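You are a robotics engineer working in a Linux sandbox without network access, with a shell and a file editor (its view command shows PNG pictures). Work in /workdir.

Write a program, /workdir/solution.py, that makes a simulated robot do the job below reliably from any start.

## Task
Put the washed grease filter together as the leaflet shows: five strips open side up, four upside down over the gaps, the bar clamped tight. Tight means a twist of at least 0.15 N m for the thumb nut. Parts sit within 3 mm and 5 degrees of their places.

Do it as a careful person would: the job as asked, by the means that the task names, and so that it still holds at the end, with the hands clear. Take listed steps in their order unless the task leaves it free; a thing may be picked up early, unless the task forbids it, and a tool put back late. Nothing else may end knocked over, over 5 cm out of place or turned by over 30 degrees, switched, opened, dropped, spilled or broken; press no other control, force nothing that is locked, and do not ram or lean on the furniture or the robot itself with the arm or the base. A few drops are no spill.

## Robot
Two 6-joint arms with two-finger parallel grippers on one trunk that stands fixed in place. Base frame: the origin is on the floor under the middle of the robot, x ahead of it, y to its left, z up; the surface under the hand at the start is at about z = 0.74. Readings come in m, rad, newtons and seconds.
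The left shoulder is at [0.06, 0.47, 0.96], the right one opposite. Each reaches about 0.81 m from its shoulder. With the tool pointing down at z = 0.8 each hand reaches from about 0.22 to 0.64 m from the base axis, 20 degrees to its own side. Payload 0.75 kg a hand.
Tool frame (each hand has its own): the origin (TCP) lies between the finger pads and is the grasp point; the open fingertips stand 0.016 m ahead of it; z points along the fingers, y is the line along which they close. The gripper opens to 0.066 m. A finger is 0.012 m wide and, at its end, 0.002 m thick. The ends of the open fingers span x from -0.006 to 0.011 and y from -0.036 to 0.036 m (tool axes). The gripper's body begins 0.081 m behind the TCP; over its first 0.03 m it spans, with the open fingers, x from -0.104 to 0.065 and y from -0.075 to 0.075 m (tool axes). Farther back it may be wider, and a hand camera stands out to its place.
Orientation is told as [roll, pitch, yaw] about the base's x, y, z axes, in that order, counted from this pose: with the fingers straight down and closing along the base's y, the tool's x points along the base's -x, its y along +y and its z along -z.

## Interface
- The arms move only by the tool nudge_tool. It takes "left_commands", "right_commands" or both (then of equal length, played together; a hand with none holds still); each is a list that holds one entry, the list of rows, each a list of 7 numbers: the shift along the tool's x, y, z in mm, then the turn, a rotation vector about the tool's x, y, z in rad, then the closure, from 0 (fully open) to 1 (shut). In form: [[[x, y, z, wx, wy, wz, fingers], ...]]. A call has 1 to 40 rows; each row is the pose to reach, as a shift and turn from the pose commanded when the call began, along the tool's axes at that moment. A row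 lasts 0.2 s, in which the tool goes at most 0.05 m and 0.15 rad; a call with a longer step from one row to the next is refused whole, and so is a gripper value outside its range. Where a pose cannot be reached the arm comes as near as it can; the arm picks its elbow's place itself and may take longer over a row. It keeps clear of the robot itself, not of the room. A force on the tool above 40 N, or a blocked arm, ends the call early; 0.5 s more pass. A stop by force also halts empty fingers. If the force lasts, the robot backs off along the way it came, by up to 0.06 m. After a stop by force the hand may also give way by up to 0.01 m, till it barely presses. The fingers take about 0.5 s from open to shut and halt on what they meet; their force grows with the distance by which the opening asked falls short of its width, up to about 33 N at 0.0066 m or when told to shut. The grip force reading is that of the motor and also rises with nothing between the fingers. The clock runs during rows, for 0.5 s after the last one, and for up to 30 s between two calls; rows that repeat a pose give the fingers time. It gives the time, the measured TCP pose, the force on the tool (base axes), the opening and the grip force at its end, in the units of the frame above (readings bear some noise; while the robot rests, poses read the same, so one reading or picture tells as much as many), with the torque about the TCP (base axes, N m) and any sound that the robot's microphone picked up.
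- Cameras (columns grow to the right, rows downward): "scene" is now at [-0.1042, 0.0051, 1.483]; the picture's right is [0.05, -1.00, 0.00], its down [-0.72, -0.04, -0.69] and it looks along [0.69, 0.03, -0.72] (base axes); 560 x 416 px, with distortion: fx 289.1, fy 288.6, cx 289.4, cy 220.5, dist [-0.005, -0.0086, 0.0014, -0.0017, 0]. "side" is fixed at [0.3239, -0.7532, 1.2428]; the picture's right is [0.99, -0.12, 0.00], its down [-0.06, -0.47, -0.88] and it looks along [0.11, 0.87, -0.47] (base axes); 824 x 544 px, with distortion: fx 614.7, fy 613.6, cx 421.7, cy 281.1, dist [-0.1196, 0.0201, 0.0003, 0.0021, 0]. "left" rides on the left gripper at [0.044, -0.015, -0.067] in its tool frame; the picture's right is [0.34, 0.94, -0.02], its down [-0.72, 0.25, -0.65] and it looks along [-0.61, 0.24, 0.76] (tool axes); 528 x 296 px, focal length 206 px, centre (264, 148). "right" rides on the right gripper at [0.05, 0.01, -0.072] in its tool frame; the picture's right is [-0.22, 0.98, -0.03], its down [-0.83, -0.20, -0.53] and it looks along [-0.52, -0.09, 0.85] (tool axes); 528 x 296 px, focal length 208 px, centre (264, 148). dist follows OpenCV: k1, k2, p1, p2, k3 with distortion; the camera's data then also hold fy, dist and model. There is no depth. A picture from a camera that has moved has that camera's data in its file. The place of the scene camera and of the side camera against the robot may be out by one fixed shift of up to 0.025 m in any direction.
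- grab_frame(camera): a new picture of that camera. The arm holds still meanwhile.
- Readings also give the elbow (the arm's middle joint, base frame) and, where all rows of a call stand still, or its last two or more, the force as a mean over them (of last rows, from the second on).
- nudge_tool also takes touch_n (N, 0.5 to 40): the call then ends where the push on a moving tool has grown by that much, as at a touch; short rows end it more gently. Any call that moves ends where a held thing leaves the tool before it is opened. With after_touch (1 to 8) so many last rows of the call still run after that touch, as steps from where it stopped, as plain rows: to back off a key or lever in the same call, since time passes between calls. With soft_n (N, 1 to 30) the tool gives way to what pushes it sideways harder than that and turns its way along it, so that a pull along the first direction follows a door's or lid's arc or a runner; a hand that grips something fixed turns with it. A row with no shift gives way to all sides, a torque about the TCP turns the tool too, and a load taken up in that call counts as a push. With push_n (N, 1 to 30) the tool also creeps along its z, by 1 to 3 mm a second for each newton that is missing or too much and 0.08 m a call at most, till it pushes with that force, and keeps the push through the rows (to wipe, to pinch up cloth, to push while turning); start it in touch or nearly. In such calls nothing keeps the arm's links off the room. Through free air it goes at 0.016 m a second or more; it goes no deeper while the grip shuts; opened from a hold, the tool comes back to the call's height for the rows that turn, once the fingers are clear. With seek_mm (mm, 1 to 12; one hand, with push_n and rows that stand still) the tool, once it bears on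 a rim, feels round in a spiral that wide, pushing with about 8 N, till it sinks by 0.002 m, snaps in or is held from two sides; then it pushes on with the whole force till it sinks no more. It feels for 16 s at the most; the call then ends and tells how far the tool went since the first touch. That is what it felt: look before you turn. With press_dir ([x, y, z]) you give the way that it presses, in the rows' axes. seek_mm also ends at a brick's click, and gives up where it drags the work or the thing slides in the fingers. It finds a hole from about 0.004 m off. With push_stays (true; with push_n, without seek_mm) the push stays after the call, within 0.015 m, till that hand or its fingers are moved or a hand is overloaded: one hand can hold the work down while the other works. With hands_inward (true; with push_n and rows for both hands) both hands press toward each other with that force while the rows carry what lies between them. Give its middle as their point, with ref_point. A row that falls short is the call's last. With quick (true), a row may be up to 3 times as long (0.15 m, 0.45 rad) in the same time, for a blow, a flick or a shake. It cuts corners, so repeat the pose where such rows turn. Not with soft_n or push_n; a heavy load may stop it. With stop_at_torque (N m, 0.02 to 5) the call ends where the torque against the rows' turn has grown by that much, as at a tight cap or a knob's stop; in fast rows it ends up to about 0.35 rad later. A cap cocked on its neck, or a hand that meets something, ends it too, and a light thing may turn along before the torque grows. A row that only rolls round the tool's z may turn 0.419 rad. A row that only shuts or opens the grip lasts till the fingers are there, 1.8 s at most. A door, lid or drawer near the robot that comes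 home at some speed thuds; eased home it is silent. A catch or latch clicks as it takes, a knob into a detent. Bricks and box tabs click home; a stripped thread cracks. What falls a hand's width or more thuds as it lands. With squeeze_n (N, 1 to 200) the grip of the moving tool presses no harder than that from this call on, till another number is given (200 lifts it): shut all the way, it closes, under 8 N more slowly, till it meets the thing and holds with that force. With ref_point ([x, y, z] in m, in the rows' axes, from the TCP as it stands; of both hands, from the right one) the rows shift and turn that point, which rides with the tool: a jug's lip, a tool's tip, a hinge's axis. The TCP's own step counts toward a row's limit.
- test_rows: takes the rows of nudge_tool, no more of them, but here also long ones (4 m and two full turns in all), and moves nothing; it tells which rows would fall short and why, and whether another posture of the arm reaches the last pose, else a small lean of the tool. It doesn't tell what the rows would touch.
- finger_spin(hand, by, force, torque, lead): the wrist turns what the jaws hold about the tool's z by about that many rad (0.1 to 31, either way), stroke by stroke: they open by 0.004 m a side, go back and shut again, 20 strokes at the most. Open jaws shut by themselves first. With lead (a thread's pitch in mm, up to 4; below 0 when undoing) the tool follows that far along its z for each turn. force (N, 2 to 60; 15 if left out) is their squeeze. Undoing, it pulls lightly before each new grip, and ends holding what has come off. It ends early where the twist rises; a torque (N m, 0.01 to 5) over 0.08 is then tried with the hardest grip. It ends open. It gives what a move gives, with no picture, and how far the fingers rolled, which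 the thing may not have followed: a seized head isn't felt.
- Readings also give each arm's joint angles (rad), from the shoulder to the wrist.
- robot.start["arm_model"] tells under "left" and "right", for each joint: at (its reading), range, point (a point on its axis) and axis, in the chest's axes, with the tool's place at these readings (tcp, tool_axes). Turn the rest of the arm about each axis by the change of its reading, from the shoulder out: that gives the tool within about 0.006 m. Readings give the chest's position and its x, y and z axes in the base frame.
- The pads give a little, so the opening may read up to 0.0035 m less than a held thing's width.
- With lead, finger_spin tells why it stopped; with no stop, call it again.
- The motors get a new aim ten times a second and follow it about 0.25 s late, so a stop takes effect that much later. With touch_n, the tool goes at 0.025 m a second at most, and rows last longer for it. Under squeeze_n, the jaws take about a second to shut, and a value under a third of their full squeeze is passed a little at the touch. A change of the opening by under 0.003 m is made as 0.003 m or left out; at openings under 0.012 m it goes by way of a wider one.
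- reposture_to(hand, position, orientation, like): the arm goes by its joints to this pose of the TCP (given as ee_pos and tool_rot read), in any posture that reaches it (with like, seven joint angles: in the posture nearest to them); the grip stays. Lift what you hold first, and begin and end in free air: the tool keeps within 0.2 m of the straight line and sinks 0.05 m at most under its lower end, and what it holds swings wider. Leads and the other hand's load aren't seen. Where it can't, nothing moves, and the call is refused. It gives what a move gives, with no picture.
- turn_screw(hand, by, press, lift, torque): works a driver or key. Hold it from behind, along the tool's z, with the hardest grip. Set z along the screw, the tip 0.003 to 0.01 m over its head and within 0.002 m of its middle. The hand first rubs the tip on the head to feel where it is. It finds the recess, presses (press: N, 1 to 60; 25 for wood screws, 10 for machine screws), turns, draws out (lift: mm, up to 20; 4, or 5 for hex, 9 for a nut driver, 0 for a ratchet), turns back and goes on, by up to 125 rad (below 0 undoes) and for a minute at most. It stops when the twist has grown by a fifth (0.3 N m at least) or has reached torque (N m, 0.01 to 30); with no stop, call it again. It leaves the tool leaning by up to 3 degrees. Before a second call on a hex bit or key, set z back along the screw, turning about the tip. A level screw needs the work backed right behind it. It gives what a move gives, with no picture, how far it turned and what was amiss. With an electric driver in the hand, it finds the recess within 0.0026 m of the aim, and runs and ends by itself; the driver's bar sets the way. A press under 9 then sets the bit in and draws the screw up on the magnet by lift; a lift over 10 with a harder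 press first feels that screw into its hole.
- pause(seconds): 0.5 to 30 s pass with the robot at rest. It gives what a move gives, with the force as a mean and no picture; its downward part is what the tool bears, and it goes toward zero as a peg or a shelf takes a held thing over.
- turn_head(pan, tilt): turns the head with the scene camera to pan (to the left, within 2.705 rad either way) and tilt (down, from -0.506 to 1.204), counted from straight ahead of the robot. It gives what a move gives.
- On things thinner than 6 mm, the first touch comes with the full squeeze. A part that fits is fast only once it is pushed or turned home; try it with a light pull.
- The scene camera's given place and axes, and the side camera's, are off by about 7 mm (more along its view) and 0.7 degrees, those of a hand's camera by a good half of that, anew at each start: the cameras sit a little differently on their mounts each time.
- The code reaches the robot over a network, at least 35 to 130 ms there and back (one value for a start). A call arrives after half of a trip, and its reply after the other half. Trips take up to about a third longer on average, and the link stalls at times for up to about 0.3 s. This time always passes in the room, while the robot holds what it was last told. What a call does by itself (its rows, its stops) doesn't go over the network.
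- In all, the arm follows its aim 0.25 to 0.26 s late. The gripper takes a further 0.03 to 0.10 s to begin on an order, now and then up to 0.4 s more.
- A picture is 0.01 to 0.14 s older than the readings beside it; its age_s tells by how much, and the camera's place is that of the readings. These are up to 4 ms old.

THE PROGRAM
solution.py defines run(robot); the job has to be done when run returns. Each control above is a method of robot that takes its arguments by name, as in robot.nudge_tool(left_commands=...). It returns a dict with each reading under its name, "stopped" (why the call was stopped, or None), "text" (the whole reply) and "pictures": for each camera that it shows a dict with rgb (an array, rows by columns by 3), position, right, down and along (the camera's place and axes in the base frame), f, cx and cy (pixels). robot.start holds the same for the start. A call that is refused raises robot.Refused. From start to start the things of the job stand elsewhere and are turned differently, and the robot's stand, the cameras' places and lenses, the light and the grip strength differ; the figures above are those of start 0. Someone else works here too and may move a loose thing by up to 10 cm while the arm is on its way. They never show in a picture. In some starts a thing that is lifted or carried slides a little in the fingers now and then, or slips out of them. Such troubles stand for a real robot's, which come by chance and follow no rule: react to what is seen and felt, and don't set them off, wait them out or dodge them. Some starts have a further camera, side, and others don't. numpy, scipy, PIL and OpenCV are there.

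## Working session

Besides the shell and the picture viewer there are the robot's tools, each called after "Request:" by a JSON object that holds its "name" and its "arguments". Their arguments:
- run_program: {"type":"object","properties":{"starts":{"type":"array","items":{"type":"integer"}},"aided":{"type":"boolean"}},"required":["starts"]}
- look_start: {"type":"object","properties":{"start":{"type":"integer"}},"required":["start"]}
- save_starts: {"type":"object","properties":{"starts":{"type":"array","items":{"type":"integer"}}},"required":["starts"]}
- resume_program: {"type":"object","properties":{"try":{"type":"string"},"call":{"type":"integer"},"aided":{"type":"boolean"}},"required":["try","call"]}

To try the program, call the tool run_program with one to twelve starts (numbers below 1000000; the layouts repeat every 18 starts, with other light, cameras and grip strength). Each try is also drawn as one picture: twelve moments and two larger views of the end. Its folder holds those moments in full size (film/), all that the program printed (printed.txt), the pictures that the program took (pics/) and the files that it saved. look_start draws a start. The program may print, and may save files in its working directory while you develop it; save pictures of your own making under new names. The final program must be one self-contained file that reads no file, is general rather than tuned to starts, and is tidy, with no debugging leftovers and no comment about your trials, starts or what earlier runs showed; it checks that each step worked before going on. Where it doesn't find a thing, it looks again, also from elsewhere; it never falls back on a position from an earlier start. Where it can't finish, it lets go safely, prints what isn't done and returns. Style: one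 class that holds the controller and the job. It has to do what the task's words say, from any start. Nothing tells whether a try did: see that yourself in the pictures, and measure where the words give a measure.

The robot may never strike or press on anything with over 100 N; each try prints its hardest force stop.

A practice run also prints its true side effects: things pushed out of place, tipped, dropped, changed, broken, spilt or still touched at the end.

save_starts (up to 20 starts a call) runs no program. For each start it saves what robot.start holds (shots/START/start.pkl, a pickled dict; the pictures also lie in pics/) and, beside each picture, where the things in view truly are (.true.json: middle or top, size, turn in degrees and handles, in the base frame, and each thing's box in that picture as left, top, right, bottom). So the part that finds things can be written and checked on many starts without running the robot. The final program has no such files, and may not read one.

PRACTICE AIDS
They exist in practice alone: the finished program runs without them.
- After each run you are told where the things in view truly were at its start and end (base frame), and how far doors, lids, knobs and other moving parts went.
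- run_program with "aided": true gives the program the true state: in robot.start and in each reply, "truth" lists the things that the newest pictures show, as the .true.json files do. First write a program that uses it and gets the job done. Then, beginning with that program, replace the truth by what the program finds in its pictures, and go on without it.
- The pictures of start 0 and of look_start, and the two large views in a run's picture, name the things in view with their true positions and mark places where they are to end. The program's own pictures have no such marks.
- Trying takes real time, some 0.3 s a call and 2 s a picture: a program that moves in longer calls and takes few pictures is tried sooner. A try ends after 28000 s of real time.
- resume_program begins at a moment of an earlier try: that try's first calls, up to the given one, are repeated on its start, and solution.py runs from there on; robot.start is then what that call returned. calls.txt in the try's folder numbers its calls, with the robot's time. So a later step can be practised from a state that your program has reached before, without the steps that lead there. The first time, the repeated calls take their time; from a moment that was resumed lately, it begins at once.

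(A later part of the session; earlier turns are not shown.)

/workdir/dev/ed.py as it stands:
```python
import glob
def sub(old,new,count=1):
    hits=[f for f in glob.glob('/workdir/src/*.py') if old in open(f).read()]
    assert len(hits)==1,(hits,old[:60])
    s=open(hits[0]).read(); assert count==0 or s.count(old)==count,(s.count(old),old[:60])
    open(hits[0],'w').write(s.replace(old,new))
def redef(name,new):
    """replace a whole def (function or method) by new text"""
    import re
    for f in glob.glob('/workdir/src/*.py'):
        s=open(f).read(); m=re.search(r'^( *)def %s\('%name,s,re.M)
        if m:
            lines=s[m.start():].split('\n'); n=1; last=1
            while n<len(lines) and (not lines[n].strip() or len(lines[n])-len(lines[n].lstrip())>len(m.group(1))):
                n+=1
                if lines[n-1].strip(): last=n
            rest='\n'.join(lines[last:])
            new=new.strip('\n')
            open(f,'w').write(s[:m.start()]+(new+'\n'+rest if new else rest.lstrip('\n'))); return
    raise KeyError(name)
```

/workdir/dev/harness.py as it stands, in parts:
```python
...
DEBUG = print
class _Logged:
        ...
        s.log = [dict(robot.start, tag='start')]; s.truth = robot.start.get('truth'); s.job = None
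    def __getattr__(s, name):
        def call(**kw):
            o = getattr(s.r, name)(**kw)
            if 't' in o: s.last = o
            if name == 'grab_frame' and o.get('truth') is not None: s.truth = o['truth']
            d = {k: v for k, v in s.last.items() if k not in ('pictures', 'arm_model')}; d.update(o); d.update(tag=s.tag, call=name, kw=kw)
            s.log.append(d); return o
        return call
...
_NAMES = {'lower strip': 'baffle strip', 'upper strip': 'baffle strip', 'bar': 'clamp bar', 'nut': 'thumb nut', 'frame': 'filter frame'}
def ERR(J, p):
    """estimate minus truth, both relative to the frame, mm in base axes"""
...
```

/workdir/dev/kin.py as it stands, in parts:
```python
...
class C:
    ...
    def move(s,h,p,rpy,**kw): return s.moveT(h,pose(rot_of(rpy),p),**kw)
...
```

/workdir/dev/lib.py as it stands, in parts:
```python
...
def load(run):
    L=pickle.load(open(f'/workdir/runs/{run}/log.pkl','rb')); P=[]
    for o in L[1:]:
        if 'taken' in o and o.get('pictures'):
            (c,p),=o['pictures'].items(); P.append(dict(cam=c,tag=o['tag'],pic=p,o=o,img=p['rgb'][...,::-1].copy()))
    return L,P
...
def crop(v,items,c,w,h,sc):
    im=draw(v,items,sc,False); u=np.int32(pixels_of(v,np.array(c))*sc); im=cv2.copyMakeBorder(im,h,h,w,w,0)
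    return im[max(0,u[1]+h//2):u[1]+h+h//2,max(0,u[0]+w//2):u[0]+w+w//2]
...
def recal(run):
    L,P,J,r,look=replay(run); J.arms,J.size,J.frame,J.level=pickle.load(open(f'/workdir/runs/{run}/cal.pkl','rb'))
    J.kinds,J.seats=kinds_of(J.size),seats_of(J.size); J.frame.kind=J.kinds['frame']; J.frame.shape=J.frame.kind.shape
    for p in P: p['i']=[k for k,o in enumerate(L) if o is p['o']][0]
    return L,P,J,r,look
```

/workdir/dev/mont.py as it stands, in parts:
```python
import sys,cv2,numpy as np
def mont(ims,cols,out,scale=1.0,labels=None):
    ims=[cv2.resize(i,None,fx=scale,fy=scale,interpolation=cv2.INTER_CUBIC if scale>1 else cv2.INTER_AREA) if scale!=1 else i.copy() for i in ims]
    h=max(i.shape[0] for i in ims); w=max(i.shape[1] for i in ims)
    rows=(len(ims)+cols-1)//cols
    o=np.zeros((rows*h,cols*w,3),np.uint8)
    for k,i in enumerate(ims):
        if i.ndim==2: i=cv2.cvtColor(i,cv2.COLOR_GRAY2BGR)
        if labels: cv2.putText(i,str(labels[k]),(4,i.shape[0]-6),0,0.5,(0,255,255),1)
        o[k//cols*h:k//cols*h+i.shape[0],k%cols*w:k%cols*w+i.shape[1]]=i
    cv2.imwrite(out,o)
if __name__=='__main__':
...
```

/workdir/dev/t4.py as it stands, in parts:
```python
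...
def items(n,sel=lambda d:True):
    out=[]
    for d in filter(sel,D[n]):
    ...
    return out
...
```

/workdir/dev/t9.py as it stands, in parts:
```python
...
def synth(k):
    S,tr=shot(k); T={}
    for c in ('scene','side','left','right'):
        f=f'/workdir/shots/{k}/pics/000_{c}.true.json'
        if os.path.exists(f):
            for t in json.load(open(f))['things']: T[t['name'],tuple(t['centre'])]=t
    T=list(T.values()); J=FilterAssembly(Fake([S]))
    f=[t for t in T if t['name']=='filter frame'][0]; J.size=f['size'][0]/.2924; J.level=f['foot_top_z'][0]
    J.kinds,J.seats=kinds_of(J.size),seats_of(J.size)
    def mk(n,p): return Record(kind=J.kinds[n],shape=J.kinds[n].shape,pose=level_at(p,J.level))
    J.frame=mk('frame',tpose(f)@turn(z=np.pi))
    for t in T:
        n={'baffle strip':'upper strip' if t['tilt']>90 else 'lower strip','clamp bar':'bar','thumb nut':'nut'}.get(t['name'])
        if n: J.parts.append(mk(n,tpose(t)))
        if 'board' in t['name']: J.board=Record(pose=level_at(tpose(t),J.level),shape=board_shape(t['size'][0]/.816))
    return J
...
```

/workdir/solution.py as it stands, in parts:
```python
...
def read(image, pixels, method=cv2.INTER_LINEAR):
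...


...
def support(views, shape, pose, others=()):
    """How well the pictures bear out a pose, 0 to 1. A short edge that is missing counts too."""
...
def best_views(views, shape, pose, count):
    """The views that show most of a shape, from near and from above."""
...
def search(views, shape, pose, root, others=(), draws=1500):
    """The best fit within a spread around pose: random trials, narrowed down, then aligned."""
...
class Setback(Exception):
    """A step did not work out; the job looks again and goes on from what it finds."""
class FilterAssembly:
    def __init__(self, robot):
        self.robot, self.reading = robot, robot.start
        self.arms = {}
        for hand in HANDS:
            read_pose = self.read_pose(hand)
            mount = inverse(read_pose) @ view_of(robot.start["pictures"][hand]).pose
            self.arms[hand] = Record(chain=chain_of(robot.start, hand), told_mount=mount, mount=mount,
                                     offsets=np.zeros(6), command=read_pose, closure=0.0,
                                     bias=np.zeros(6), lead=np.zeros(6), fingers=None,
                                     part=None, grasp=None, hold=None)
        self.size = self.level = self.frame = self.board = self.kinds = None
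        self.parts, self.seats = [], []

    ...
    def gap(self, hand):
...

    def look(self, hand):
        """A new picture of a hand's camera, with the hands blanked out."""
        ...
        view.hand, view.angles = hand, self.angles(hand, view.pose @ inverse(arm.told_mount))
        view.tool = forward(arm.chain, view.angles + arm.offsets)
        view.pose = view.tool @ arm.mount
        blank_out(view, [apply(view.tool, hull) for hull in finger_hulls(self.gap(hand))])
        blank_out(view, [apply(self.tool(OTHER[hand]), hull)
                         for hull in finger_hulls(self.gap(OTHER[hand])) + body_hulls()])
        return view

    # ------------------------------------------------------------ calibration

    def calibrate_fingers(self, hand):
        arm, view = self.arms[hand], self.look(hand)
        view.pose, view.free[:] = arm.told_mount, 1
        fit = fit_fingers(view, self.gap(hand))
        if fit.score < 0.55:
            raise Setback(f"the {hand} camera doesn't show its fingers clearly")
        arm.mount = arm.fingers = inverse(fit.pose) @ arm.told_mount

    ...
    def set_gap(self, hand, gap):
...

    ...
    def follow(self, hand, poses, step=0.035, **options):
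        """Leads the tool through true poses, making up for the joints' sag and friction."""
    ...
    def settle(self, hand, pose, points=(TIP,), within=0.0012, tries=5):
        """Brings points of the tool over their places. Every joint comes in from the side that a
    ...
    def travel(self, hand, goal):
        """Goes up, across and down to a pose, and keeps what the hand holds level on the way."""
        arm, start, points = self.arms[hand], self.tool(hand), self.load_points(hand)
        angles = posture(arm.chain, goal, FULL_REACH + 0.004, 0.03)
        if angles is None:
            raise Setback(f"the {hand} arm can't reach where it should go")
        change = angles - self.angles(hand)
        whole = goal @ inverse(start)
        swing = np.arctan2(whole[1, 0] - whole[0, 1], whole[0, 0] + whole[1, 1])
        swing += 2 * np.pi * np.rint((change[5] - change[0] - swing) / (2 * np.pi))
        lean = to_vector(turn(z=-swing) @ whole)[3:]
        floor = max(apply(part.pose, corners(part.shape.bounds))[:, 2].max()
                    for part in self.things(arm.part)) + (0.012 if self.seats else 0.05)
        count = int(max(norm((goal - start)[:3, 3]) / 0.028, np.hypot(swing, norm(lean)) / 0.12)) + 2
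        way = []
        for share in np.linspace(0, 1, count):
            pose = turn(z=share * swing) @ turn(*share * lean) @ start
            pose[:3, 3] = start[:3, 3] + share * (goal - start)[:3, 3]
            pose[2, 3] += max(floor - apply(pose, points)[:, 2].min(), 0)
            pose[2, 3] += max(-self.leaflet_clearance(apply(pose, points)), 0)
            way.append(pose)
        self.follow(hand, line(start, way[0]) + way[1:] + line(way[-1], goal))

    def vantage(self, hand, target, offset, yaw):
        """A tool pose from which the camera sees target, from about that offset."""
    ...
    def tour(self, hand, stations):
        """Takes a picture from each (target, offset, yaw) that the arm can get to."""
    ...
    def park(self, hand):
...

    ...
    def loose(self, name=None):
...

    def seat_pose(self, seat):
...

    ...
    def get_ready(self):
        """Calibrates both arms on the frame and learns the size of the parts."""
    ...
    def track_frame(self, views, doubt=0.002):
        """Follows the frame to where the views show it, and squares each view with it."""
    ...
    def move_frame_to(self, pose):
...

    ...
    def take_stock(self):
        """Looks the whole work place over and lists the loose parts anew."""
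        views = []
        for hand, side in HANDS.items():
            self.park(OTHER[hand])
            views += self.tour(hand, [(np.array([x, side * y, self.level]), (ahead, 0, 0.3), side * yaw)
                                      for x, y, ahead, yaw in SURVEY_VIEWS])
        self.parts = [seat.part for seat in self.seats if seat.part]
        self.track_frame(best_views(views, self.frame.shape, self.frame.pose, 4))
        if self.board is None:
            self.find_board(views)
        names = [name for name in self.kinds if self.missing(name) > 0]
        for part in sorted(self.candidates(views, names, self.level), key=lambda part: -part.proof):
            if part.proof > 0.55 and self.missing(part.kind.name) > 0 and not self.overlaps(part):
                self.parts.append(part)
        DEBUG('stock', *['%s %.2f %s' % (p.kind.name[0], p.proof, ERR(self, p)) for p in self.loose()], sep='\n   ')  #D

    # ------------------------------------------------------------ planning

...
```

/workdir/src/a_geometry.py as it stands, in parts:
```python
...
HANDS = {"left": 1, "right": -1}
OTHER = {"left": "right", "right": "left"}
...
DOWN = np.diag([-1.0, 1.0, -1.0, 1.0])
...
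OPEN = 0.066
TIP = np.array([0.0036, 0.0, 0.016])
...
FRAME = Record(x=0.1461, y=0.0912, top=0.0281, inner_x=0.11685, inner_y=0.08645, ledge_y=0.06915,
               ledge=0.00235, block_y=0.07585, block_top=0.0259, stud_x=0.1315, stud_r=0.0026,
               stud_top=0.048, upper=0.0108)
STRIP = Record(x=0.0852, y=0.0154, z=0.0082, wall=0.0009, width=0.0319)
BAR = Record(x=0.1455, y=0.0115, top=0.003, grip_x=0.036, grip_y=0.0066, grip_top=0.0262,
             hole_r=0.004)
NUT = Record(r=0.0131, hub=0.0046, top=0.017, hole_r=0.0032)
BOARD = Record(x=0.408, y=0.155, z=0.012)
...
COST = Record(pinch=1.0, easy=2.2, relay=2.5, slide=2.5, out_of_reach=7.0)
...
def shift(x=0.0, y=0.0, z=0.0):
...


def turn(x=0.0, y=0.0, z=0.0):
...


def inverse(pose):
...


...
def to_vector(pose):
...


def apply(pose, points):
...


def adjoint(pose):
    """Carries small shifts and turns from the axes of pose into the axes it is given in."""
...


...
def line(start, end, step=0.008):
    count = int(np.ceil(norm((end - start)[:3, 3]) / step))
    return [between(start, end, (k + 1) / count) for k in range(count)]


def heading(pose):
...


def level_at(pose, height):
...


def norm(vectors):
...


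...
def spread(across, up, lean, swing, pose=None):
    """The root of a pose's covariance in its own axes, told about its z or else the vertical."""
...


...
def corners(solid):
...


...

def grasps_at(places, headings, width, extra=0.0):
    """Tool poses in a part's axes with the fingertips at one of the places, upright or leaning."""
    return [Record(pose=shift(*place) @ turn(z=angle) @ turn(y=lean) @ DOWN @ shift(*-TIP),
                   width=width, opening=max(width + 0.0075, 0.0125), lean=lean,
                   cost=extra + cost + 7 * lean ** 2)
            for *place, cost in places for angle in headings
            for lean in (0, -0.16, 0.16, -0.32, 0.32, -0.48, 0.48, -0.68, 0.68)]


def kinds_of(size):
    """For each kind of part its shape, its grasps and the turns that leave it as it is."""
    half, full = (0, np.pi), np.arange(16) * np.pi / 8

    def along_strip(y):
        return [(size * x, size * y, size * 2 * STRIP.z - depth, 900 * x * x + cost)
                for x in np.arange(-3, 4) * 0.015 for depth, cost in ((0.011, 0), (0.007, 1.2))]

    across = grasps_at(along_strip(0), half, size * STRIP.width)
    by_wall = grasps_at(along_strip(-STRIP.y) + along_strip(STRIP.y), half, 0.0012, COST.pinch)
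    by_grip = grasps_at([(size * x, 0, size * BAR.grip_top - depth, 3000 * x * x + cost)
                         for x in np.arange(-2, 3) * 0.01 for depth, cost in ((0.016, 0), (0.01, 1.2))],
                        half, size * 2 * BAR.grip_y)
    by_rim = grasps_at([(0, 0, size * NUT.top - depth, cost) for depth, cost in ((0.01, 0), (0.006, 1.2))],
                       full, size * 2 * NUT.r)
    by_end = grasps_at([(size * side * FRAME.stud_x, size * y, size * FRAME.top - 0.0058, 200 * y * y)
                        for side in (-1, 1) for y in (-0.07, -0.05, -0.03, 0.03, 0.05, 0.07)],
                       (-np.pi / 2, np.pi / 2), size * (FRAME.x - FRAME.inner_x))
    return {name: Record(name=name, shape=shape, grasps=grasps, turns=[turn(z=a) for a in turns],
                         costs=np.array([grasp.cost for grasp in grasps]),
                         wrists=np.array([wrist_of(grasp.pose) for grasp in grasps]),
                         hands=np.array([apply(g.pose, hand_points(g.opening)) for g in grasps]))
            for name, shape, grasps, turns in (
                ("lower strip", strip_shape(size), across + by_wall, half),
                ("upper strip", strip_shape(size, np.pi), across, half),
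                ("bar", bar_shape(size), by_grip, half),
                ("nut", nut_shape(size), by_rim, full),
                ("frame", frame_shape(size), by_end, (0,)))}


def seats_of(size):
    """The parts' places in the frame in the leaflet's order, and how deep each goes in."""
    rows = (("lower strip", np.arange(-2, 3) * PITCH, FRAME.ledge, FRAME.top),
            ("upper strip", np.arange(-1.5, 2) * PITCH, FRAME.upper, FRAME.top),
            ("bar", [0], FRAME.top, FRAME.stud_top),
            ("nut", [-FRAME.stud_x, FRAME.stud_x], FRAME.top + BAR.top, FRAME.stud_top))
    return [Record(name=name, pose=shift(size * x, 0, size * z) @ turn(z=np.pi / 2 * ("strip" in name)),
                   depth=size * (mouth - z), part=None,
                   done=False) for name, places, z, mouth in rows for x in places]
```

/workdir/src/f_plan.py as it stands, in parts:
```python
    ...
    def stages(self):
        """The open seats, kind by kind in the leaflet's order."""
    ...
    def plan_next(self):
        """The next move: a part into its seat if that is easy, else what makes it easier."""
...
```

```bash
cd /workdir && export OMP_NUM_THREADS=1 && cat > src/g_handle.py <<'E'

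    # ------------------------------------------------------------ handling

    def grip(self, hand, part, grasp):
        """Looks at a part once more from just above, goes down round it and grips it."""
        arm = self.arms[hand]
        self.travel(hand, shift(z=0.04) @ part.pose @ grasp.pose)
        if part is self.frame:
            self.track_frame(self.look_with_both())
        elif self.locate([self.look(hand)], part, spread(0.002, 0.001, 0.02, 0.012)) < 0.55:
            raise Setback(f"a {part.kind.name} isn't where it was")
        DEBUG('   found', ERR(self, part), '%.2f' % getattr(part, 'proof', 0))  #D
        goal = part.pose @ grasp.pose
        above = part.pose @ shift(z=grasp.depth + 0.008) @ grasp.pose
        arm.closure = 1 - grasp.opening / OPEN
        self.follow(hand, line(self.tool(hand), above))
        self.settle(hand, above)
        self.follow(hand, line(above, goal, 0.005))
        DEBUG('   down', ((self.tool(hand) - goal)[:3, 3] * 1000).round(1))  #D
        if (self.tool(hand) - goal)[2, 3] > 0.004:
            raise Setback(f"the fingers didn't get down round a {part.kind.name}")
        self.set_gap(hand, 0)
        DEBUG('   gap %.1f of %.1f' % (self.gap(hand) * 1000, grasp.width * 1000), self.reading[hand + '_grasp_force'])  #D
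        if not -0.005 < self.gap(hand) - grasp.width < 0.003:
            raise Setback(f"the fingers didn't close on a {part.kind.name}")
        arm.part, arm.grasp, arm.origin = part, grasp, part.pose
        arm.hold = inverse(self.tool(hand)) @ part.pose
        arm.hold[1, 3] = inverse(grasp.pose)[1, 3]

    def let_go(self, hand):
        arm = self.arms[hand]
        self.set_gap(hand, arm.grasp.opening - 0.001)
        arm.part = None
        self.follow(hand, line(self.tool(hand), shift(z=0.035) @ self.tool(hand), 0.005))
        arm.closure = 0.0

    def check_hold(self, hand, views):
        """Sees how the part lies in the hand."""
        arm, part = self.arms[hand], self.arms[hand].part
        slack = np.diag([0.002, 0.0005, 0.0015, 0.03, 0.05, 0.01])
        root = adjoint(inverse(arm.hold) @ shift(*TIP)) @ slack
        fit = search(views, part.shape, self.tool(hand) @ arm.hold, root, self.things(part))
        proof = support(views, part.shape, fit.pose, self.things(part))
        DEBUG('   hold %.2f' % proof, fit.count, (to_vector(shift(*-TIP) @ inverse(self.tool(hand)) @ fit.pose @ inverse(arm.hold) @ shift(*TIP)) * 1000).round(1), ERR(self, Record(kind=part.kind, pose=fit.pose)))  #D
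        if proof < 0.5:
            raise Setback(f"the {part.kind.name} isn't seen in the hand")
        part.pose, arm.hold = fit.pose, inverse(self.tool(hand)) @ fit.pose

    def insert(self, hand, seat, goal):
        """Lowers the held part into its seat; if it catches, looks again and wiggles it in."""
        arm, within = self.arms[hand], inverse(self.frame.pose) @ goal
        raised = shift(z=seat.depth + 0.005)
        self.travel(hand, shift(z=0.006) @ raised @ goal @ inverse(arm.hold))
        self.watch(OTHER[hand], goal[:3, 3])
        for wiggle in (0, 0.0015, 0.002, 0.0025, 0.003):
            arm.part.pose = self.tool(hand) @ arm.hold
            views = self.look_with_both()
            self.check_hold(hand, views)
            self.track_frame(views)
            tool = self.frame.pose @ within @ inverse(arm.hold)
            ends = apply(arm.hold, 0.8 * arm.part.shape.bounds * (1, 0, 0))
            self.settle(hand, raised @ tool, ends, 0.0008)
            way = line(raised @ tool, shift(z=-0.002) @ tool, 0.001 if wiggle else 0.004)
            for k in range(5, 17) if wiggle else ():
                way[k] = shift(wiggle * np.cos(k), wiggle * np.sin(k)) @ way[k]
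            self.follow(hand, way)
            DEBUG('   in', ((self.tool(hand) - tool)[:3, 3] * 1000).round(1), self.reading[hand + '_contact_force'])  #D
            if (self.tool(hand) - tool)[2, 3] < 0.0045:
                return
            self.follow(hand, line(self.tool(hand), raised @ self.tool(hand)))
        raise Setback(f"the {arm.part.kind.name} won't go into its place")

    def lay_down(self, hand, goal):
        arm = self.arms[hand]
        tool = goal @ inverse(arm.hold)
        self.travel(hand, shift(z=0.01) @ tool)
        self.follow(hand, line(self.tool(hand), shift(z=-0.002) @ tool, 0.004))
        arm.part.pose = goal
        self.let_go(hand)

    def slide_frame(self, hand, goal):
        arm = self.arms[hand]
        self.follow(hand, line(self.tool(hand), goal @ inverse(arm.hold), 0.006))
        self.move_frame_to(level_at(self.tool(hand) @ arm.hold, self.level))
        self.let_go(hand)
        self.track_frame(self.look_over(hand, self.frame.pose[:3, 3]), 0.008)

    def look_over(self, hand, place):
        """Pictures of a place on the frame, from above it and from where the other hand is."""
        target = (place + self.frame.pose[:3, 3]) / 2
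        views = self.tour(hand, [(target, (-0.06, 0.04 * HANDS[hand], 0.22), 0.0)])
        return views + [self.look(OTHER[hand])]

    def inspect(self, views, seat, part):
        """Sees how a part has come to lie, and counts it as fitted if it sits in its place."""
        place, others = self.seat_pose(seat), self.things(part)
        poses = [search(views, part.shape, shift(z=lift) @ place, np.diag(slack), others).pose
                 for lift, slack in ((0, [0.001, 0.002, 0.0005, 0.01, 0.005, 0.02]),
                                     (0.007, [0.003, 0.003, 0.005, 0.1, 0.08, 0.03]))]
        proofs = [support(views, part.shape, pose, others) for pose in poses]
        part.pose = poses[proofs[1] > proofs[0] + 0.02 and 1 or 0]
        offset = inverse(place) @ part.pose
        DEBUG('   seated', np.round(proofs, 2), *[(to_vector(inverse(place) @ p) * 1000).round(1) for p in poses], ERR(self, part), TRUE(self, seat))  #D
        if max(proofs) < 0.5:
            raise Setback(f"the {part.kind.name} isn't seen in its place")
        height = apply(offset, corners(part.shape.bounds)[::2])[:, 2].max()
        if height < 0.0055 and (seat.name != "upper strip" or abs(offset[1, 3]) < 0.002):
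            seat.part = part

    def make(self, move):
        hand, part, seat = move.hand, move.part, move.seat
        DEBUG('MOVE', part.kind.name, hand, 'cost %.1f lean %.2f' % (move.cost, move.grasp.lean), (apply(move.grasp.pose, TIP) * 1000).round(), 'seat %.0f' % (seat.pose[0, 3] * 1000) if seat else move.goal[:2, 3], 'call', len(self.robot.log)); SAVE(self)  #D
        self.watch(OTHER[hand], move.goal[:3, 3], part.pose @ move.grasp.pose, move.goal @ move.grasp.pose)
        self.grip(hand, part, move.grasp)
        if part is self.frame:
            self.slide_frame(hand, move.goal)
        elif seat is None:
            self.travel(hand, shift(z=0.06) @ move.goal @ move.grasp.pose)
            self.check_hold(hand, self.look_with_both())
            self.lay_down(hand, move.goal)
        else:
            self.insert(hand, seat, move.goal)
            self.let_go(hand)
            views = self.look_over(hand, move.goal[:3, 3])
            part.pose = self.seat_pose(seat)
            self.track_frame(views)
            self.inspect(views, seat, part)
E
python3 - <<'E'
import sys; sys.path.insert(0,'dev')
from ed import *
redef('square','''
    def locate(self, views, part, root):
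        """Refits a loose part, as lying flat if it nearly does, and tells how well that fits."""
        others = self.things(part)
        pose = search(views, part.shape, part.pose, root, others).pose
        feet = apply(pose, corners(part.shape.bounds)[::2])[:, 2]
        for height in (self.level, self.level - BOARD.z):
            if np.abs(feet + 0.001 - height).max() < 0.0055:
                pose = search(views, part.shape, level_at(pose, height),
                              spread(0.002, 0.0001, 0.001, 0.01), others, 500).pose
        part.pose, part.proof = pose, support(views, part.shape, pose, others)
        return part.proof
''')
sub('''                self.parts.append(part)
''','''                self.parts.append(part)
        for part in self.loose():
            self.locate(best_views(views, part.shape, part.pose, 5), part, spread(0.002, 0.002, 0.02, 0.01))
''')
sub('''    # ------------------------------------------------------------ calibration
''','''    def look_with_both(self):
        return [self.look(hand) for hand in HANDS]

    # ------------------------------------------------------------ calibration
''')
redef('watch','''
    def watch(self, hand, target, *clear_of):
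        """Puts a hand where its camera sees target, well away from where the other is and will be."""
        side, other = HANDS[hand], OTHER[hand]
        away = max([0.29] + [0.28 + side * (pose[1, 3] - target[1]) for pose in clear_of])
        pose = self.vantage(hand, target, (-0.06, side * away, 0.26), -side * 1.3)
        if pose is None:
            self.park(hand)
        elif norm((self.tool(hand) - pose)[:3, 3]) > 0.03:
            if side * (pose - self.tool(other))[1, 3] < 0.18:
                self.park(other)
            self.travel(hand, pose)
''')
redef('grasps_at','''
def grasps_at(places, depths, headings, width):
    """Tool poses in a part's axes, upright or leaning, with the fingertips some depth under a place."""
    return [Record(pose=shift(x, y, top - depth) @ turn(z=angle) @ turn(y=lean) @ DOWN @ shift(*-TIP),
                   width=width, opening=max(width + 0.0075, 0.0125), lean=lean, depth=depth,
                   cost=cost + 7 * lean ** 2 + 1.2 * (depth < depths[0]))
            for x, y, top, cost in places for depth in depths for angle in headings
            for lean in (0, -0.16, 0.16, -0.32, 0.32, -0.48, 0.48, -0.68, 0.68)]
''')
s=open('src/a_geometry.py').read()
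old=s[s.index("    def along_strip(y):"):s.index("    return {name: Record(name=name")]
sub(old,'''    def along_strip(y, cost):
        return [(size * x, size * y, size * 2 * STRIP.z, cost + 900 * x * x)
                for x in np.arange(-3, 4) * 0.015]

    across = grasps_at(along_strip(0, 0), (0.011, 0.007), half, size * STRIP.width)
    by_wall = grasps_at(along_strip(-STRIP.y, COST.pinch) + along_strip(STRIP.y, COST.pinch),
                        (0.011, 0.007), half, 0.0013)
    by_grip = grasps_at([(size * x, 0, size * BAR.grip_top, 3000 * x * x) for x in np.arange(-2, 3) * 0.01],
                        (0.016, 0.01), half, size * 2 * BAR.grip_y)
    by_rim = grasps_at([(0, 0, size * NUT.top, 0)], (0.01, 0.006), full, size * 2 * NUT.r)
    by_end = grasps_at([(size * side * FRAME.stud_x, size * y, size * FRAME.top, 200 * y * y)
                        for side in (-1, 1) for y in (-0.07, -0.05, -0.03, 0.03, 0.05, 0.07)],
                       (0.0062,), (-np.pi / 2, np.pi / 2), size * (FRAME.x - FRAME.inner_x))
''')
sub("stud_top=0.048, upper=0.0108)","stud_top=0.048, lower=0.0034, upper=0.0112)")
sub('PITCH, FRAME.ledge, FRAME.top),','PITCH, FRAME.lower, FRAME.top),')
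sub("part=None, grasp=None, hold=None)","part=None, grasp=None, hold=None, origin=None)")
sub('''        self.follow(hand, line(start, way[0]) + way[1:] + line(way[-1], goal))''','''        if norm((goal - start)[:2, 3]) < 0.015 and abs(swing) < 0.2:
            way = [start]
        self.follow(hand, line(start, way[0]) + way + line(way[-1], goal))''')
sub("count = int(np.ceil(norm((end - start)[:3, 3]) / step))","count = int(norm((end - start)[:3, 3]) / step) + 1")
E
cat >> dev/harness.py <<'E'
def TRUE(J, seat):
    """true offset of the nearest part from its seat, in frame axes (mm), z = centre over the frame's foot"""
    tr = J.robot.truth
    if not tr or not hasattr(J.robot, 'tf'): return ''
    f = J.robot.tf; F = shift(*f['centre'][:2], f['foot_top_z'][0]) @ turn(z=heading(J.frame.pose))
    T = [t for t in tr if t['name'] == _NAMES[seat.name] and (seat.name != 'upper strip' or t['tilt'] > 90)]
    if not T: return ''
    t = min(T, key=lambda t: norm(apply(inverse(F), t['centre']) - seat.pose[:3, 3]))
    return 'TRUE %s' % ((apply(inverse(F), t['centre']) - seat.pose[:3, 3] * (1, 1, 0)) * 1000).round(1)
def SAVE(J):
    def slim(p): return Record(**{k: v for k, v in vars(p).items() if k not in ('kind', 'shape', 'picks')}, name=p.kind.name)
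    idx = lambda p: None if p is None else [q is p for q in J.things()].index(True)
    st = dict(arms={h: Record(**dict(vars(a), part=idx(a.part))) for h, a in J.arms.items()}, size=J.size, level=J.level, board=J.board,
              things=[slim(p) for p in J.things()], seats=[(idx(s.part), s.done) for s in J.seats])
    _pk.dump(st, open('state%d.pkl' % (len(J.robot.log) - 1 + getattr(J, 'base', 0)), 'wb'))
def LOAD(r):
    import base64, zlib
    st = _pk.loads(zlib.decompress(base64.b64decode(STATE))); J = r.job = FilterAssembly.__new__(FilterAssembly); J.base = BASE
    J.robot, J.reading, J.arms, J.size, J.level, J.board = r, r.start, st['arms'], st['size'], st['level'], st['board']
    J.kinds, J.seats = kinds_of(J.size), seats_of(J.size); T = st['things']
    for p in T: p.kind = J.kinds[p.name]; p.shape = p.kind.shape
    J.frame, J.parts = T[0], T[1:]
    for s, (i, d) in zip(J.seats, st['seats']): s.part, s.done = None if i is None else T[i], d
    for a in J.arms.values(): a.part = None if a.part is None else T[a.part]
    return J
E
sed -i "s/    def __getattr__(s, name):/    def __getattr__(s, name):\n        if name == 'tf': raise AttributeError(name)/" dev/harness.py
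cat > dev/mk.sh <<'E'
#!/bin/bash
# mk.sh experiment.py [run call]
cat /workdir/src/*.py /workdir/dev/harness.py "$1" > /workdir/solution.py
if [ -n "$2" ]; then python3 -c "
import base64,zlib
print('STATE =',base64.b64encode(zlib.compress(open('/workdir/runs/$2/state$3.pkl','rb').read()))); print('BASE = $3')" >> /workdir/solution.py; fi
python3 -m py_compile /workdir/solution.py && rm -rf /workdir/__pycache__
python3 -m pyflakes /workdir/solution.py 2>/dev/null | grep -v STATE | head
E
cat > dev/e2.py <<'E'
def main(r):
    J=r.job=FilterAssembly(r); J.get_ready(); J.take_stock()
    for k in range(22):
        if J.stages()[0][0].name=='nut': break
        J.make(J.plan_next())
    SAVE(J)
E
dev/mk.sh dev/e2.py; python3 dev/t9.py 0
```

```text
0 [0.46 0.05] 5s lL0.0 lL0.1 lL1.0 lL1.1 (lL4.2) lR1.3 uR0.2 uR1.0 SLIDER[-12   2] uR0.0 uR0.2 bL2.1 nR0.0 nL0.0
```

Request:
{"name": "run_program", "arguments": {"starts": [0,2,8], "aided": true}}

```text
start 0: the program ran to its end; ended at 663 s after 399 calls; force stops 0; side effects: filter bar is still touched; picture: runs/011_start0/film.png
truly, at the start (base frame, m): filter frame middle [0.458, 0.046, 0.774], turned -82.0 degrees; baffle strip middle [0.463, 0.223, 0.76], turned -84.0 degrees; baffle strip middle [0.455, 0.276, 0.76], turned 96.0 degrees; baffle strip middle [0.466, 0.328, 0.76], turned 89.0 degrees; baffle strip middle [0.549, 0.415, 0.76], turned -161.0 degrees; baffle strip middle [0.473, 0.478, 0.757], turned -27.0 degrees; baffle strip middle [0.452, -0.143, 0.76], turned 91.0 degrees; baffle strip middle [0.451, -0.199, 0.76], turned 93.0 degrees; baffle strip middle [0.453, -0.247, 0.76], turned 91.0 degrees; baffle strip middle [0.463, -0.304, 0.76], turned 100.0 degrees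; clamp bar middle [0.34, 0.198, 0.764], turned 80.0 degrees; thumb nut middle [0.305, 0.308, 0.76], turned 159.0 degrees; thumb nut middle [0.289, -0.217, 0.76], turned 142.0 degrees; filter parts board middle [0.43, 0.05, 0.746], turned -91.0 degrees; leaflet middle [0.741, 0.104, 0.873], turned -82.0 degrees
truly, at the end (base frame, m): filter frame middle [0.436, -0.08, 0.774], turned -82.0 degrees; baffle strip middle [0.429, -0.035, 0.762], turned -82.0 degrees; baffle strip middle [0.435, -0.079, 0.762], turned 98.0 degrees; baffle strip middle [0.422, 0.009, 0.762], turned 98.0 degrees; baffle strip middle [0.448, -0.169, 0.762], turned 98.0 degrees; baffle strip middle [0.442, -0.124, 0.762], turned -82.0 degrees; baffle strip middle [0.445, -0.147, 0.77], turned 99.0 degrees; baffle strip middle [0.439, -0.103, 0.77], turned 98.0 degrees; baffle strip middle [0.433, -0.056, 0.77], turned 98.0 degrees; baffle strip middle [0.426, -0.012, 0.77], turned 98.0 degrees; clamp bar middle [0.443, -0.088, 0.829], turned 98.0 degrees; thumb nut middle [0.305, 0.308, 0.76], turned 159.0 degrees; thumb nut middle [0.29, -0.217, 0.76], turned 142.0 degrees; filter parts board middle [0.43, 0.05, 0.746], turned -91.0 degrees; leaflet middle [0.741, 0.104, 0.873], turned -82.0 degrees
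0.5  46.6  -5.9 -13.5] err [-1.1  0.1 -0.8] tilt 0/180 TRUE [ 1.5 -1.5 18. ]
MOVE upper strip right cost 0.2 lean -0.16 [0. 0. 4.] seat 68 call 329
   found err [ 0.  -0.6 -0.6] tilt 0/180 0.88
   settle 3 [ 0.4 -1.1  0.4]
   down [-0.8 -0.8 -0.2]
   gap 27.8 of 28.7 33.1
   hold 0.80 110 [ -0.2  -0.1   1.7   3.9 -14.5  -4.2] err [-1.6 -1.5 -1.2] tilt 1/179
   frame 0.72 0.63 213 [-0.2 -0.4 -0.6  0.   0.4  3.5]
   settle 2 [ 0.3 -0.2  0.3  0.2  0.3  0.7]
   in [-0.8  0.5  0.8] [-2.5, -4.7, 4.3]
   frame 0.74 0.68 382 [ 0.3  0.6 -0.3  0.4 -0.9 -1.5]
   seated [0.81 0.84] [-0.4 -1.  -0.1  7.2 -0.5 -8.2] [-0.7 -0.4 -0.1 60.3 -3.7 -7.3] err [-0.4 -0.3 -0.6] tilt 3/180 TRUE [ 1.  -1.2 18. ]
MOVE bar left cost 1.7 lean -0.48 [0. 0. 8.] seat 0 call 350
   found err [-0.4  1.2  0.6] tilt 1/0 0.82
   settle 3 [0.8 0.4 0. ]
   down [-0.4  0.2  0.7]
   gap 12.4 of 11.9 33.1
   hold 0.53 107 [  0.7   0.2  -0.9 -45.7  37.1  -2.1] err [-1.1  2.1  0.2] tilt 3/1
   frame 0.71 0.73 206 [ 0.4 -0.1 -0.1  1.   0.2 -4. ]
   settle 3 [-0.1  0.9 -1.4 -0.5  0.8 -0.4]
   in [ 1.8 -3.6 18.4] [-6.5, 12.7, 15.8]
   hold 0.56 107 [ 1.   0.1 -0.2 -5.1 46.   3. ] err [ 1.7 -1.9 -0.6] tilt 1/2
   frame 0.69 0.63 248 [-4.5 -1.7 -0.2  0.7 -0.2 -2.3]
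   settle 4 [-0.4 -0.4  0.8 -0.4 -0.4  1.7]
   in [ 3.9 -7.9 18.6] [-1.5, 2.2, 10.8]
   hold 0.61 104 [ 0.5  0.2  0.6 -6.8 64.8  3.3] err [-0.9  2.3 -0.4] tilt 2/2
   frame 0.73 0.75 219 [-0.1 -0.1 -0.4  0.9 -0.1  1.3]
   settle 4 [-0.2 -0.6 -2.3 -0.1 -0.5 -2. ]
   in [ 4.5 -6.8 17.4] [-4.2, 3.5, 10.7]
   hold 0.59 99 [ 0.2 -0.1 -0.  -7.2 59.5 -2.3] err [-0.7  2.6 -1.1] tilt 2/3
   frame 0.72 0.72 221 [-0.1  0.2 -0.4  1.1 -0.  -0.1]
   settle 3 [-0.4  0.6  0.8 -0.2  0.7  0.4]
   in [ 5.4 -5.8 17.5] [-6.7, 8.0, 11.8]
   hold 0.55 100 [ 0.1  0.1 -0.   4.6 56.3  4.8] err [-0.5  2.1 -0.8] tilt 1/3
   frame 0.73 0.76 222 [ 0.  -0.3 -0.3  1.  -0.   0.2]
   settle 2 [-0.1  0.8 -0.1 -0.3  0.8 -0.4]
   in [ 6.5 -5.6 17.3] [-7.1, 8.0, 12.1]
Traceback (most recent call last):
  File "solution.py", line 1491, in run
    main(r)
    ~~~~^^^
  File "solution.py", line 1539, in main
    J.make(J.plan_next())
    ~~~~~~^^^^^^^^^^^^^^^
  File "solution.py", line 1463, in make
    self.insert(hand, seat, move.goal)
    ~~~~~~~~~~~^^^^^^^^^^^^^^^^^^^^^^^
  File "solution.py", line 1412, in insert
    raise Setback(f"the {arm.part.kind.name} won't go into its place")
<run_path>.Setback: the bar won't go into its place

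calls 400 pics 113 real 637 cpu 44 robot 663

start 2: the program ran to its end; ended at 257 s after 147 calls; force stops 0; side effects: the hand isn't clear of filter low2; picture: runs/011_start2/film.png
truly, at the start (base frame, m): filter frame middle [0.475, 0.09, 0.769], turned -86.0 degrees; baffle strip middle [0.439, 0.268, 0.754], turned -90.0 degrees; baffle strip middle [0.298, 0.388, 0.754], turned 159.0 degrees; baffle strip middle [0.432, 0.354, 0.754], turned -80.0 degrees; baffle strip middle [0.44, 0.413, 0.754], turned 93.0 degrees; baffle strip middle [0.468, 0.488, 0.754], turned -72.0 degrees; baffle strip middle [0.479, -0.077, 0.754], turned -83.0 degrees; baffle strip middle [0.488, -0.142, 0.754], turned -86.0 degrees; baffle strip middle [0.487, -0.202, 0.754], turned -80.0 degrees; baffle strip middle [0.495, -0.261, 0.754], turned -84.0 degrees; clamp bar middle [0.349, 0.023, 0.759], turned -82.0 degrees; thumb nut middle [0.569, 0.279, 0.754], turned -172.0 degrees; thumb nut middle [0.379, -0.191, 0.754], turned 55.0 degrees; filter parts board middle [0.43, 0.087, 0.74], turned -87.0 degrees
truly, at the end (base frame, m): filter frame middle [0.475, 0.09, 0.769], turned -86.0 degrees; baffle strip middle [0.472, 0.139, 0.757], turned -86.0 degrees; baffle strip middle [0.298, 0.388, 0.754], turned 159.0 degrees; baffle strip middle [0.474, 0.09, 0.757], turned -86.0 degrees; baffle strip middle [0.44, 0.413, 0.754], turned 93.0 degrees; baffle strip middle [0.468, 0.488, 0.754], turned -72.0 degrees; baffle strip middle [0.479, -0.077, 0.754], turned -83.0 degrees; baffle strip middle [0.488, -0.142, 0.754], turned -86.0 degrees; baffle strip middle [0.487, -0.202, 0.754], turned -80.0 degrees; baffle strip middle [0.495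, -0.261, 0.754], turned -84.0 degrees; clamp bar middle [0.349, 0.023, 0.759], turned -82.0 degrees; thumb nut middle [0.569, 0.279, 0.754], turned -172.0 degrees; thumb nut middle [0.379, -0.191, 0.754], turned 55.0 degrees; filter parts board middle [0.43, 0.087, 0.74], turned -87.0 degrees; leaflet middle [0.741, 0.161, 0.867], turned -78.0 degrees
27171212665
   frame 0.70 0.65 1362 [0.4 0.4 0.4 0.6 0.8 1.4]
stock
   l 0.77 err [-1.9 -1.5 -0.9] tilt 0/0
   l 0.81 err [-0.5  0.  -0.9] tilt 0/0
   l 0.76 err [-0.6 -0.4 -0.9] tilt 0/0
   l 0.80 err [-3.2 -0.  -0.9] tilt 0/0
   l 0.77 err [-2.8 -1.1 -0.9] tilt 0/0
   u 0.52 err [ 0.3  0.1 -0.9] tilt 0/180
   n 0.68 err [-1.1  0.5 -1.3] tilt 4/0
   u 0.69 err [-93.6 249.9   9.1] tilt 6/0
   u 0.62 err [ 0.9  0.1 -1. ] tilt 0/180
   u 0.59 err [-2.9 -1.2 -0.9] tilt 0/180
   b 0.65 err [ 0.  -0.1  1.7] tilt 0/0
   n 0.53 err [ 0.1  0.3 -1.6] tilt 4/0
MOVE lower strip left cost 0.0 lean 0.00 [0. 0. 5.] seat 49 call 95
   found err [-0.6 -0.7 -0.9] tilt 0/0 0.86
   settle 3 [0.4 0.6 0.3]
   down [-1.2  0.3 -2.3]
   gap 30.6 of 31.6 28.3
   hold 0.68 222 [  1.   -0.7   1.7  10.4 -15.6   0.8] err [-0.9 -0.9 -2.3] tilt 0/1
   frame 0.71 0.64 394 [-0.2 -0.1  0.1  0.5 -1.3 -0.6]
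   settle 5 [ 0.2  1.  -1.   0.2  1.5 -0.8]
   in [-0.7 -0.8 -0.6] [0.7, -0.3, 2.7]
   frame 0.71 0.63 609 [-0.1 -0.6 -0.2 -1.   0.2 -1.8]
   seated [0.84 0.84] [ 0.2 -0.2 -0.1 -1.9 -0.1  2.8] [  0.    0.2   0.2 -15.1  12.4 -10.6] err [-0.4  0.5 -0.6] tilt 0/0 TRUE [-0.4 -0.2 12. ]
MOVE lower strip left cost 0.0 lean 0.00 [0. 0. 5.] seat 0 call 118
   found err [-1.3 -0.9 -0.9] tilt 0/0 0.81
   settle 2 [ 0.9 -0.6  0.4]
   down [-0.8 -0.3 -0. ]
   gap 30.6 of 31.6 27.8
   hold 0.65 224 [  0.7  -1.    1.7  18.1 -19.8   0.6] err [ 0.2 -0.6 -2.4] tilt 1/0
   frame 0.72 0.63 416 [-0.3  0.4  0.1 -0.5 -1.2  0.2]
   settle 5 [-0.1  0.1 -1.9 -0.1  0.4 -2.4]
   in [-0.5 -0.7 -0.6] [-1.4, 2.6, 3.0]
   frame 0.70 0.60 600 [ 0.2 -0.3 -0.1 -1.7 -0.3 -0.1]
   seated [0.78 0.83] [-0.1 -0.1 -0.1 -0.6  2.4 -8.6] [  1.3  -1.1  13.9 202.8  10.2  -1.2] err [-0.5  2.7 13.2] tilt 12/0 TRUE [ 0.1  1.  12. ]
MOVE lower strip left cost 0.0 lean 0.00 [0. 0. 5.] seat 0 call 141
   found err [-0.5  1.2 14.2] tilt 11/0 0.56
   settle 2 [ 0.4 -0.2  0.3]
   down [-0.2  0.   0.4]
   gap 0.0 of 31.6 22.2
Traceback (most recent call last):
  File "solution.py", line 1491, in run
    main(r)
    ~~~~^^^
  File "solution.py", line 1539, in main
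    J.make(J.plan_next())
    ~~~~~~^^^^^^^^^^^^^^^
  File "solution.py", line 1455, in make
    self.grip(hand, part, move.grasp)
    ~~~~~~~~~^^^^^^^^^^^^^^^^^^^^^^^^
  File "solution.py", line 1366, in grip
    raise Setback(f"the fingers didn't close on a {part.kind.name}")
<run_path>.Setback: the fingers didn't close on a lower strip

calls 148 pics 52 real 221 cpu 34 robot 257

start 8: the program ran to its end; ended at 261 s after 153 calls; force stops 0; side effects: the hand isn't clear of filter low1; picture: runs/011_start8/film.png
truly, at the start (base frame, m): filter frame middle [0.463, 0.013, 0.778], turned -84.0 degrees; baffle strip middle [0.444, 0.187, 0.764], turned 89.0 degrees; baffle strip middle [0.445, 0.241, 0.764], turned 96.0 degrees; baffle strip middle [0.446, 0.298, 0.764], turned 105.0 degrees; baffle strip middle [0.415, 0.355, 0.764], turned 96.0 degrees; baffle strip middle [0.392, 0.449, 0.76], turned 58.0 degrees; baffle strip middle [0.481, -0.16, 0.764], turned 101.0 degrees; baffle strip middle [0.48, -0.212, 0.764], turned 101.0 degrees; baffle strip middle [0.518, -0.257, 0.764], turned 94.0 degrees; baffle strip middle [0.517, -0.316, 0.764], turned 97.0 degrees; clamp bar middle [0.319, -0.009, 0.769], turned -86.0 degrees; thumb nut middle [0.283, 0.27, 0.764], turned -48.0 degrees; thumb nut middle [0.49, -0.409, 0.753], turned -174.0 degrees; filter parts board middle [0.442, 0.016, 0.751], turned -84.0 degrees; leaflet middle [0.757, -0.018, 0.878], turned -88.0 degrees
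truly, at the end (base frame, m): filter frame middle [0.464, 0.008, 0.778], turned -83.0 degrees; baffle strip middle [0.458, 0.052, 0.767], turned 97.0 degrees; baffle strip middle [0.465, 0.007, 0.767], turned 97.0 degrees; baffle strip middle [0.446, 0.298, 0.764], turned 105.0 degrees; baffle strip middle [0.415, 0.355, 0.764], turned 96.0 degrees; baffle strip middle [0.392, 0.449, 0.76], turned 58.0 degrees; baffle strip middle [0.481, -0.16, 0.764], turned 101.0 degrees; baffle strip middle [0.48, -0.212, 0.764], turned 101.0 degrees; baffle strip middle [0.518, -0.257, 0.764], turned 94.0 degrees; baffle strip middle [0.517, -0.316, 0.764], turned 97.0 degrees; clamp bar middle [0.319, -0.009, 0.769], turned -86.0 degrees; thumb nut middle [0.283, 0.27, 0.764], turned -48.0 degrees; thumb nut middle [0.49, -0.409, 0.753], turned -174.0 degrees; filter parts board middle [0.442, 0.016, 0.751], turned -84.0 degrees; leaflet middle [0.757, -0.018, 0.878], turned -88.0 degrees
  0.2] tilt 0/0
   u 0.67 err [1.2 0.3 0.2] tilt 0/180
   l 0.76 err [ 0.9 -0.1  0.2] tilt 0/0
   n 0.76 err [-0.   0.7  0.4] tilt 0/0
   b 0.73 err [ 0.2 -0.2 -0.5] tilt 0/0
   u 0.67 err [0.7 0.6 0.2] tilt 0/180
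   u 0.63 err [-0.1  0.2  0.2] tilt 0/180
   n 0.46 err [-1.5 -0.8 11.5] tilt 0/0
   u 0.62 err [-0.9  0.3  0.2] tilt 0/180
MOVE lower strip left cost 0.0 lean 0.00 [0. 0. 3.] seat 44 call 95
   found err [-0.2  0.7  0.2] tilt 0/0 0.82
   settle 2 [ 0.4 -0.2  0.7]
   down [-0.  -0.5  1.1]
   gap 27.2 of 28.1 20.6
   hold 0.72 147 [-0.5 -0.6 -0.9  4.7 16.5 -8.4] err [0.3 0.9 0.9] tilt 2/1
   frame 0.71 0.65 385 [ 0.9  0.1 -0.4  1.1  0.4  0.9]
   settle 3 [ 0.4  0.2 -0.4  0.4  0.1 -0.5]
   in [-1.  -0.5  0.7] [-2.9, 4.3, 5.6]
   frame 0.72 0.63 519 [-0.3  0.6 -0.2  0.7  0.1  1.3]
   seated [0.86 0.86] [ 0.1 -0.3  0.  -1.7  0.  -4.3] [ 0.2 -0.3  0.4 -8.6  6.9 -6.9] err [1.1 0.1 0.3] tilt 0/0 TRUE [ 0.4  1.2 10. ]
MOVE lower strip left cost 0.7 lean -0.32 [0. 0. 3.] seat 0 call 116
   found err [1.1 0.7 0.2] tilt 0/0 0.77
   settle 1 [-0.6  0.7  0.6]
   down [-0.4  0.3  2. ]
   gap 27.2 of 28.1 21.1
   hold 0.69 139 [  0.4   0.3   0.8  17.4 -16.4   1.2] err [-0.6  0.6 -0.8] tilt 1/0
   frame 0.71 0.65 412 [ 0.3 -0.7 -0.2  0.3  3.   0.2]
   settle 5 [ 1.3 -0.5  1.9  1.3 -0.7  2.2]
   in [ 2.5 -1.7  9.5] [-0.6, 0.5, 11.5]
   hold 0.71 145 [  -1.2    0.2    0.4   15.6 -148.4   -1.4] err [-0.4 -0.5 -1.9] tilt 9/9
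   frame 0.71 0.63 430 [-1.2 -0.6 -0.1  0.1  2.5  2.2]
   settle 4 [ 0.4  0.1  1.5  0.5 -0.7  2. ]
   in [-0.2 -1.  -1.7] [-10.3, 12.3, 2.4]
   frame 0.65 0.57 540 [-2.  -0.1 -0.1  1.1  1.7  5.3]
   seated [0.77 0.8 ] [ -0.    0.2   0.4  -2.4  -0.4 -11. ] [  0.7  -1.   14.1 186.7  -1.3   1.3] err [-1.   2.3 14.2] tilt 11/0 TRUE [ 0.  0. 10.]
MOVE lower strip left cost 0.7 lean -0.32 [0. 0. 3.] seat 0 call 146
   found err [-0.8  0.4 14.8] tilt 9/0 0.57
   settle 3 [-0.  -1.3  0.6]
   down [ 0.1 -0.   0.4]
   gap 0.0 of 28.1 16.9
Traceback (most recent call last):
  File "solution.py", line 1491, in run
    main(r)
    ~~~~^^^
  File "solution.py", line 1539, in main
    J.make(J.plan_next())
    ~~~~~~^^^^^^^^^^^^^^^
  File "solution.py", line 1455, in make
    self.grip(hand, part, move.grasp)
    ~~~~~~~~~^^^^^^^^^^^^^^^^^^^^^^^^
  File "solution.py", line 1366, in grip
    raise Setback(f"the fingers didn't close on a {part.kind.name}")
<run_path>.Setback: the fingers didn't close on a lower strip

calls 154 pics 54 real 234 cpu 32 robot 261
```

```bash
cd /workdir && export OMP_NUM_THREADS=1 && cat >> dev/lib.py <<'E'
def state(run,call,log=None):
    L,P,J,r,look=log or recal(run); st=pickle.load(open(f'/workdir/runs/{run}/state{call}.pkl','rb')); T=st['things']
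    for p in T: p.kind=J.kinds[p.name]; p.shape=p.kind.shape
    J.frame,J.parts,J.board=T[0],T[1:],st['board']
    for s,(i,d) in zip(J.seats,st['seats']): s.part,s.done=None if i is None else T[i],d
    return L,P,J,r,look
def truths(k):
    T={}
    for f in glob.glob(f'/workdir/shots/{k}/pics/*.true.json'):
        for t in json.load(open(f))['things']: T[t['name'],tuple(t['centre'])]=t
    return list(T.values())
E
cat > dev/t8.py <<'E'
from lib import *
L,P,J,r,look=state('011_start2',94)
V=[look(p) for p in P if 55<p['i']<95]
U=[p for p in J.parts if p.name=='upper strip']
rows=[]
for u in U[:3]:
    near=best_views(V,u.shape,u.pose,4)
    rows.append(np.hstack([crop(v,[u],u.pose[:3,3],480,420,3) for v in near]))
cv2.imwrite('v/a.png',np.vstack(rows))
E
python3 dev/t8.py
```

```text
Traceback (most recent call last):
  File "/workdir/dev/t8.py", line 8, in <module>
    rows.append(np.hstack([crop(v,[u],u.pose[:3,3],480,420,3) for v in near]))
                ~~~~~~~~~^^^^^^^^^^^^^^^^^^^^^^^^^^^^^^^^^^^^^^^^^^^^^^^^^^^^
ValueError: need at least one array to concatenate
```

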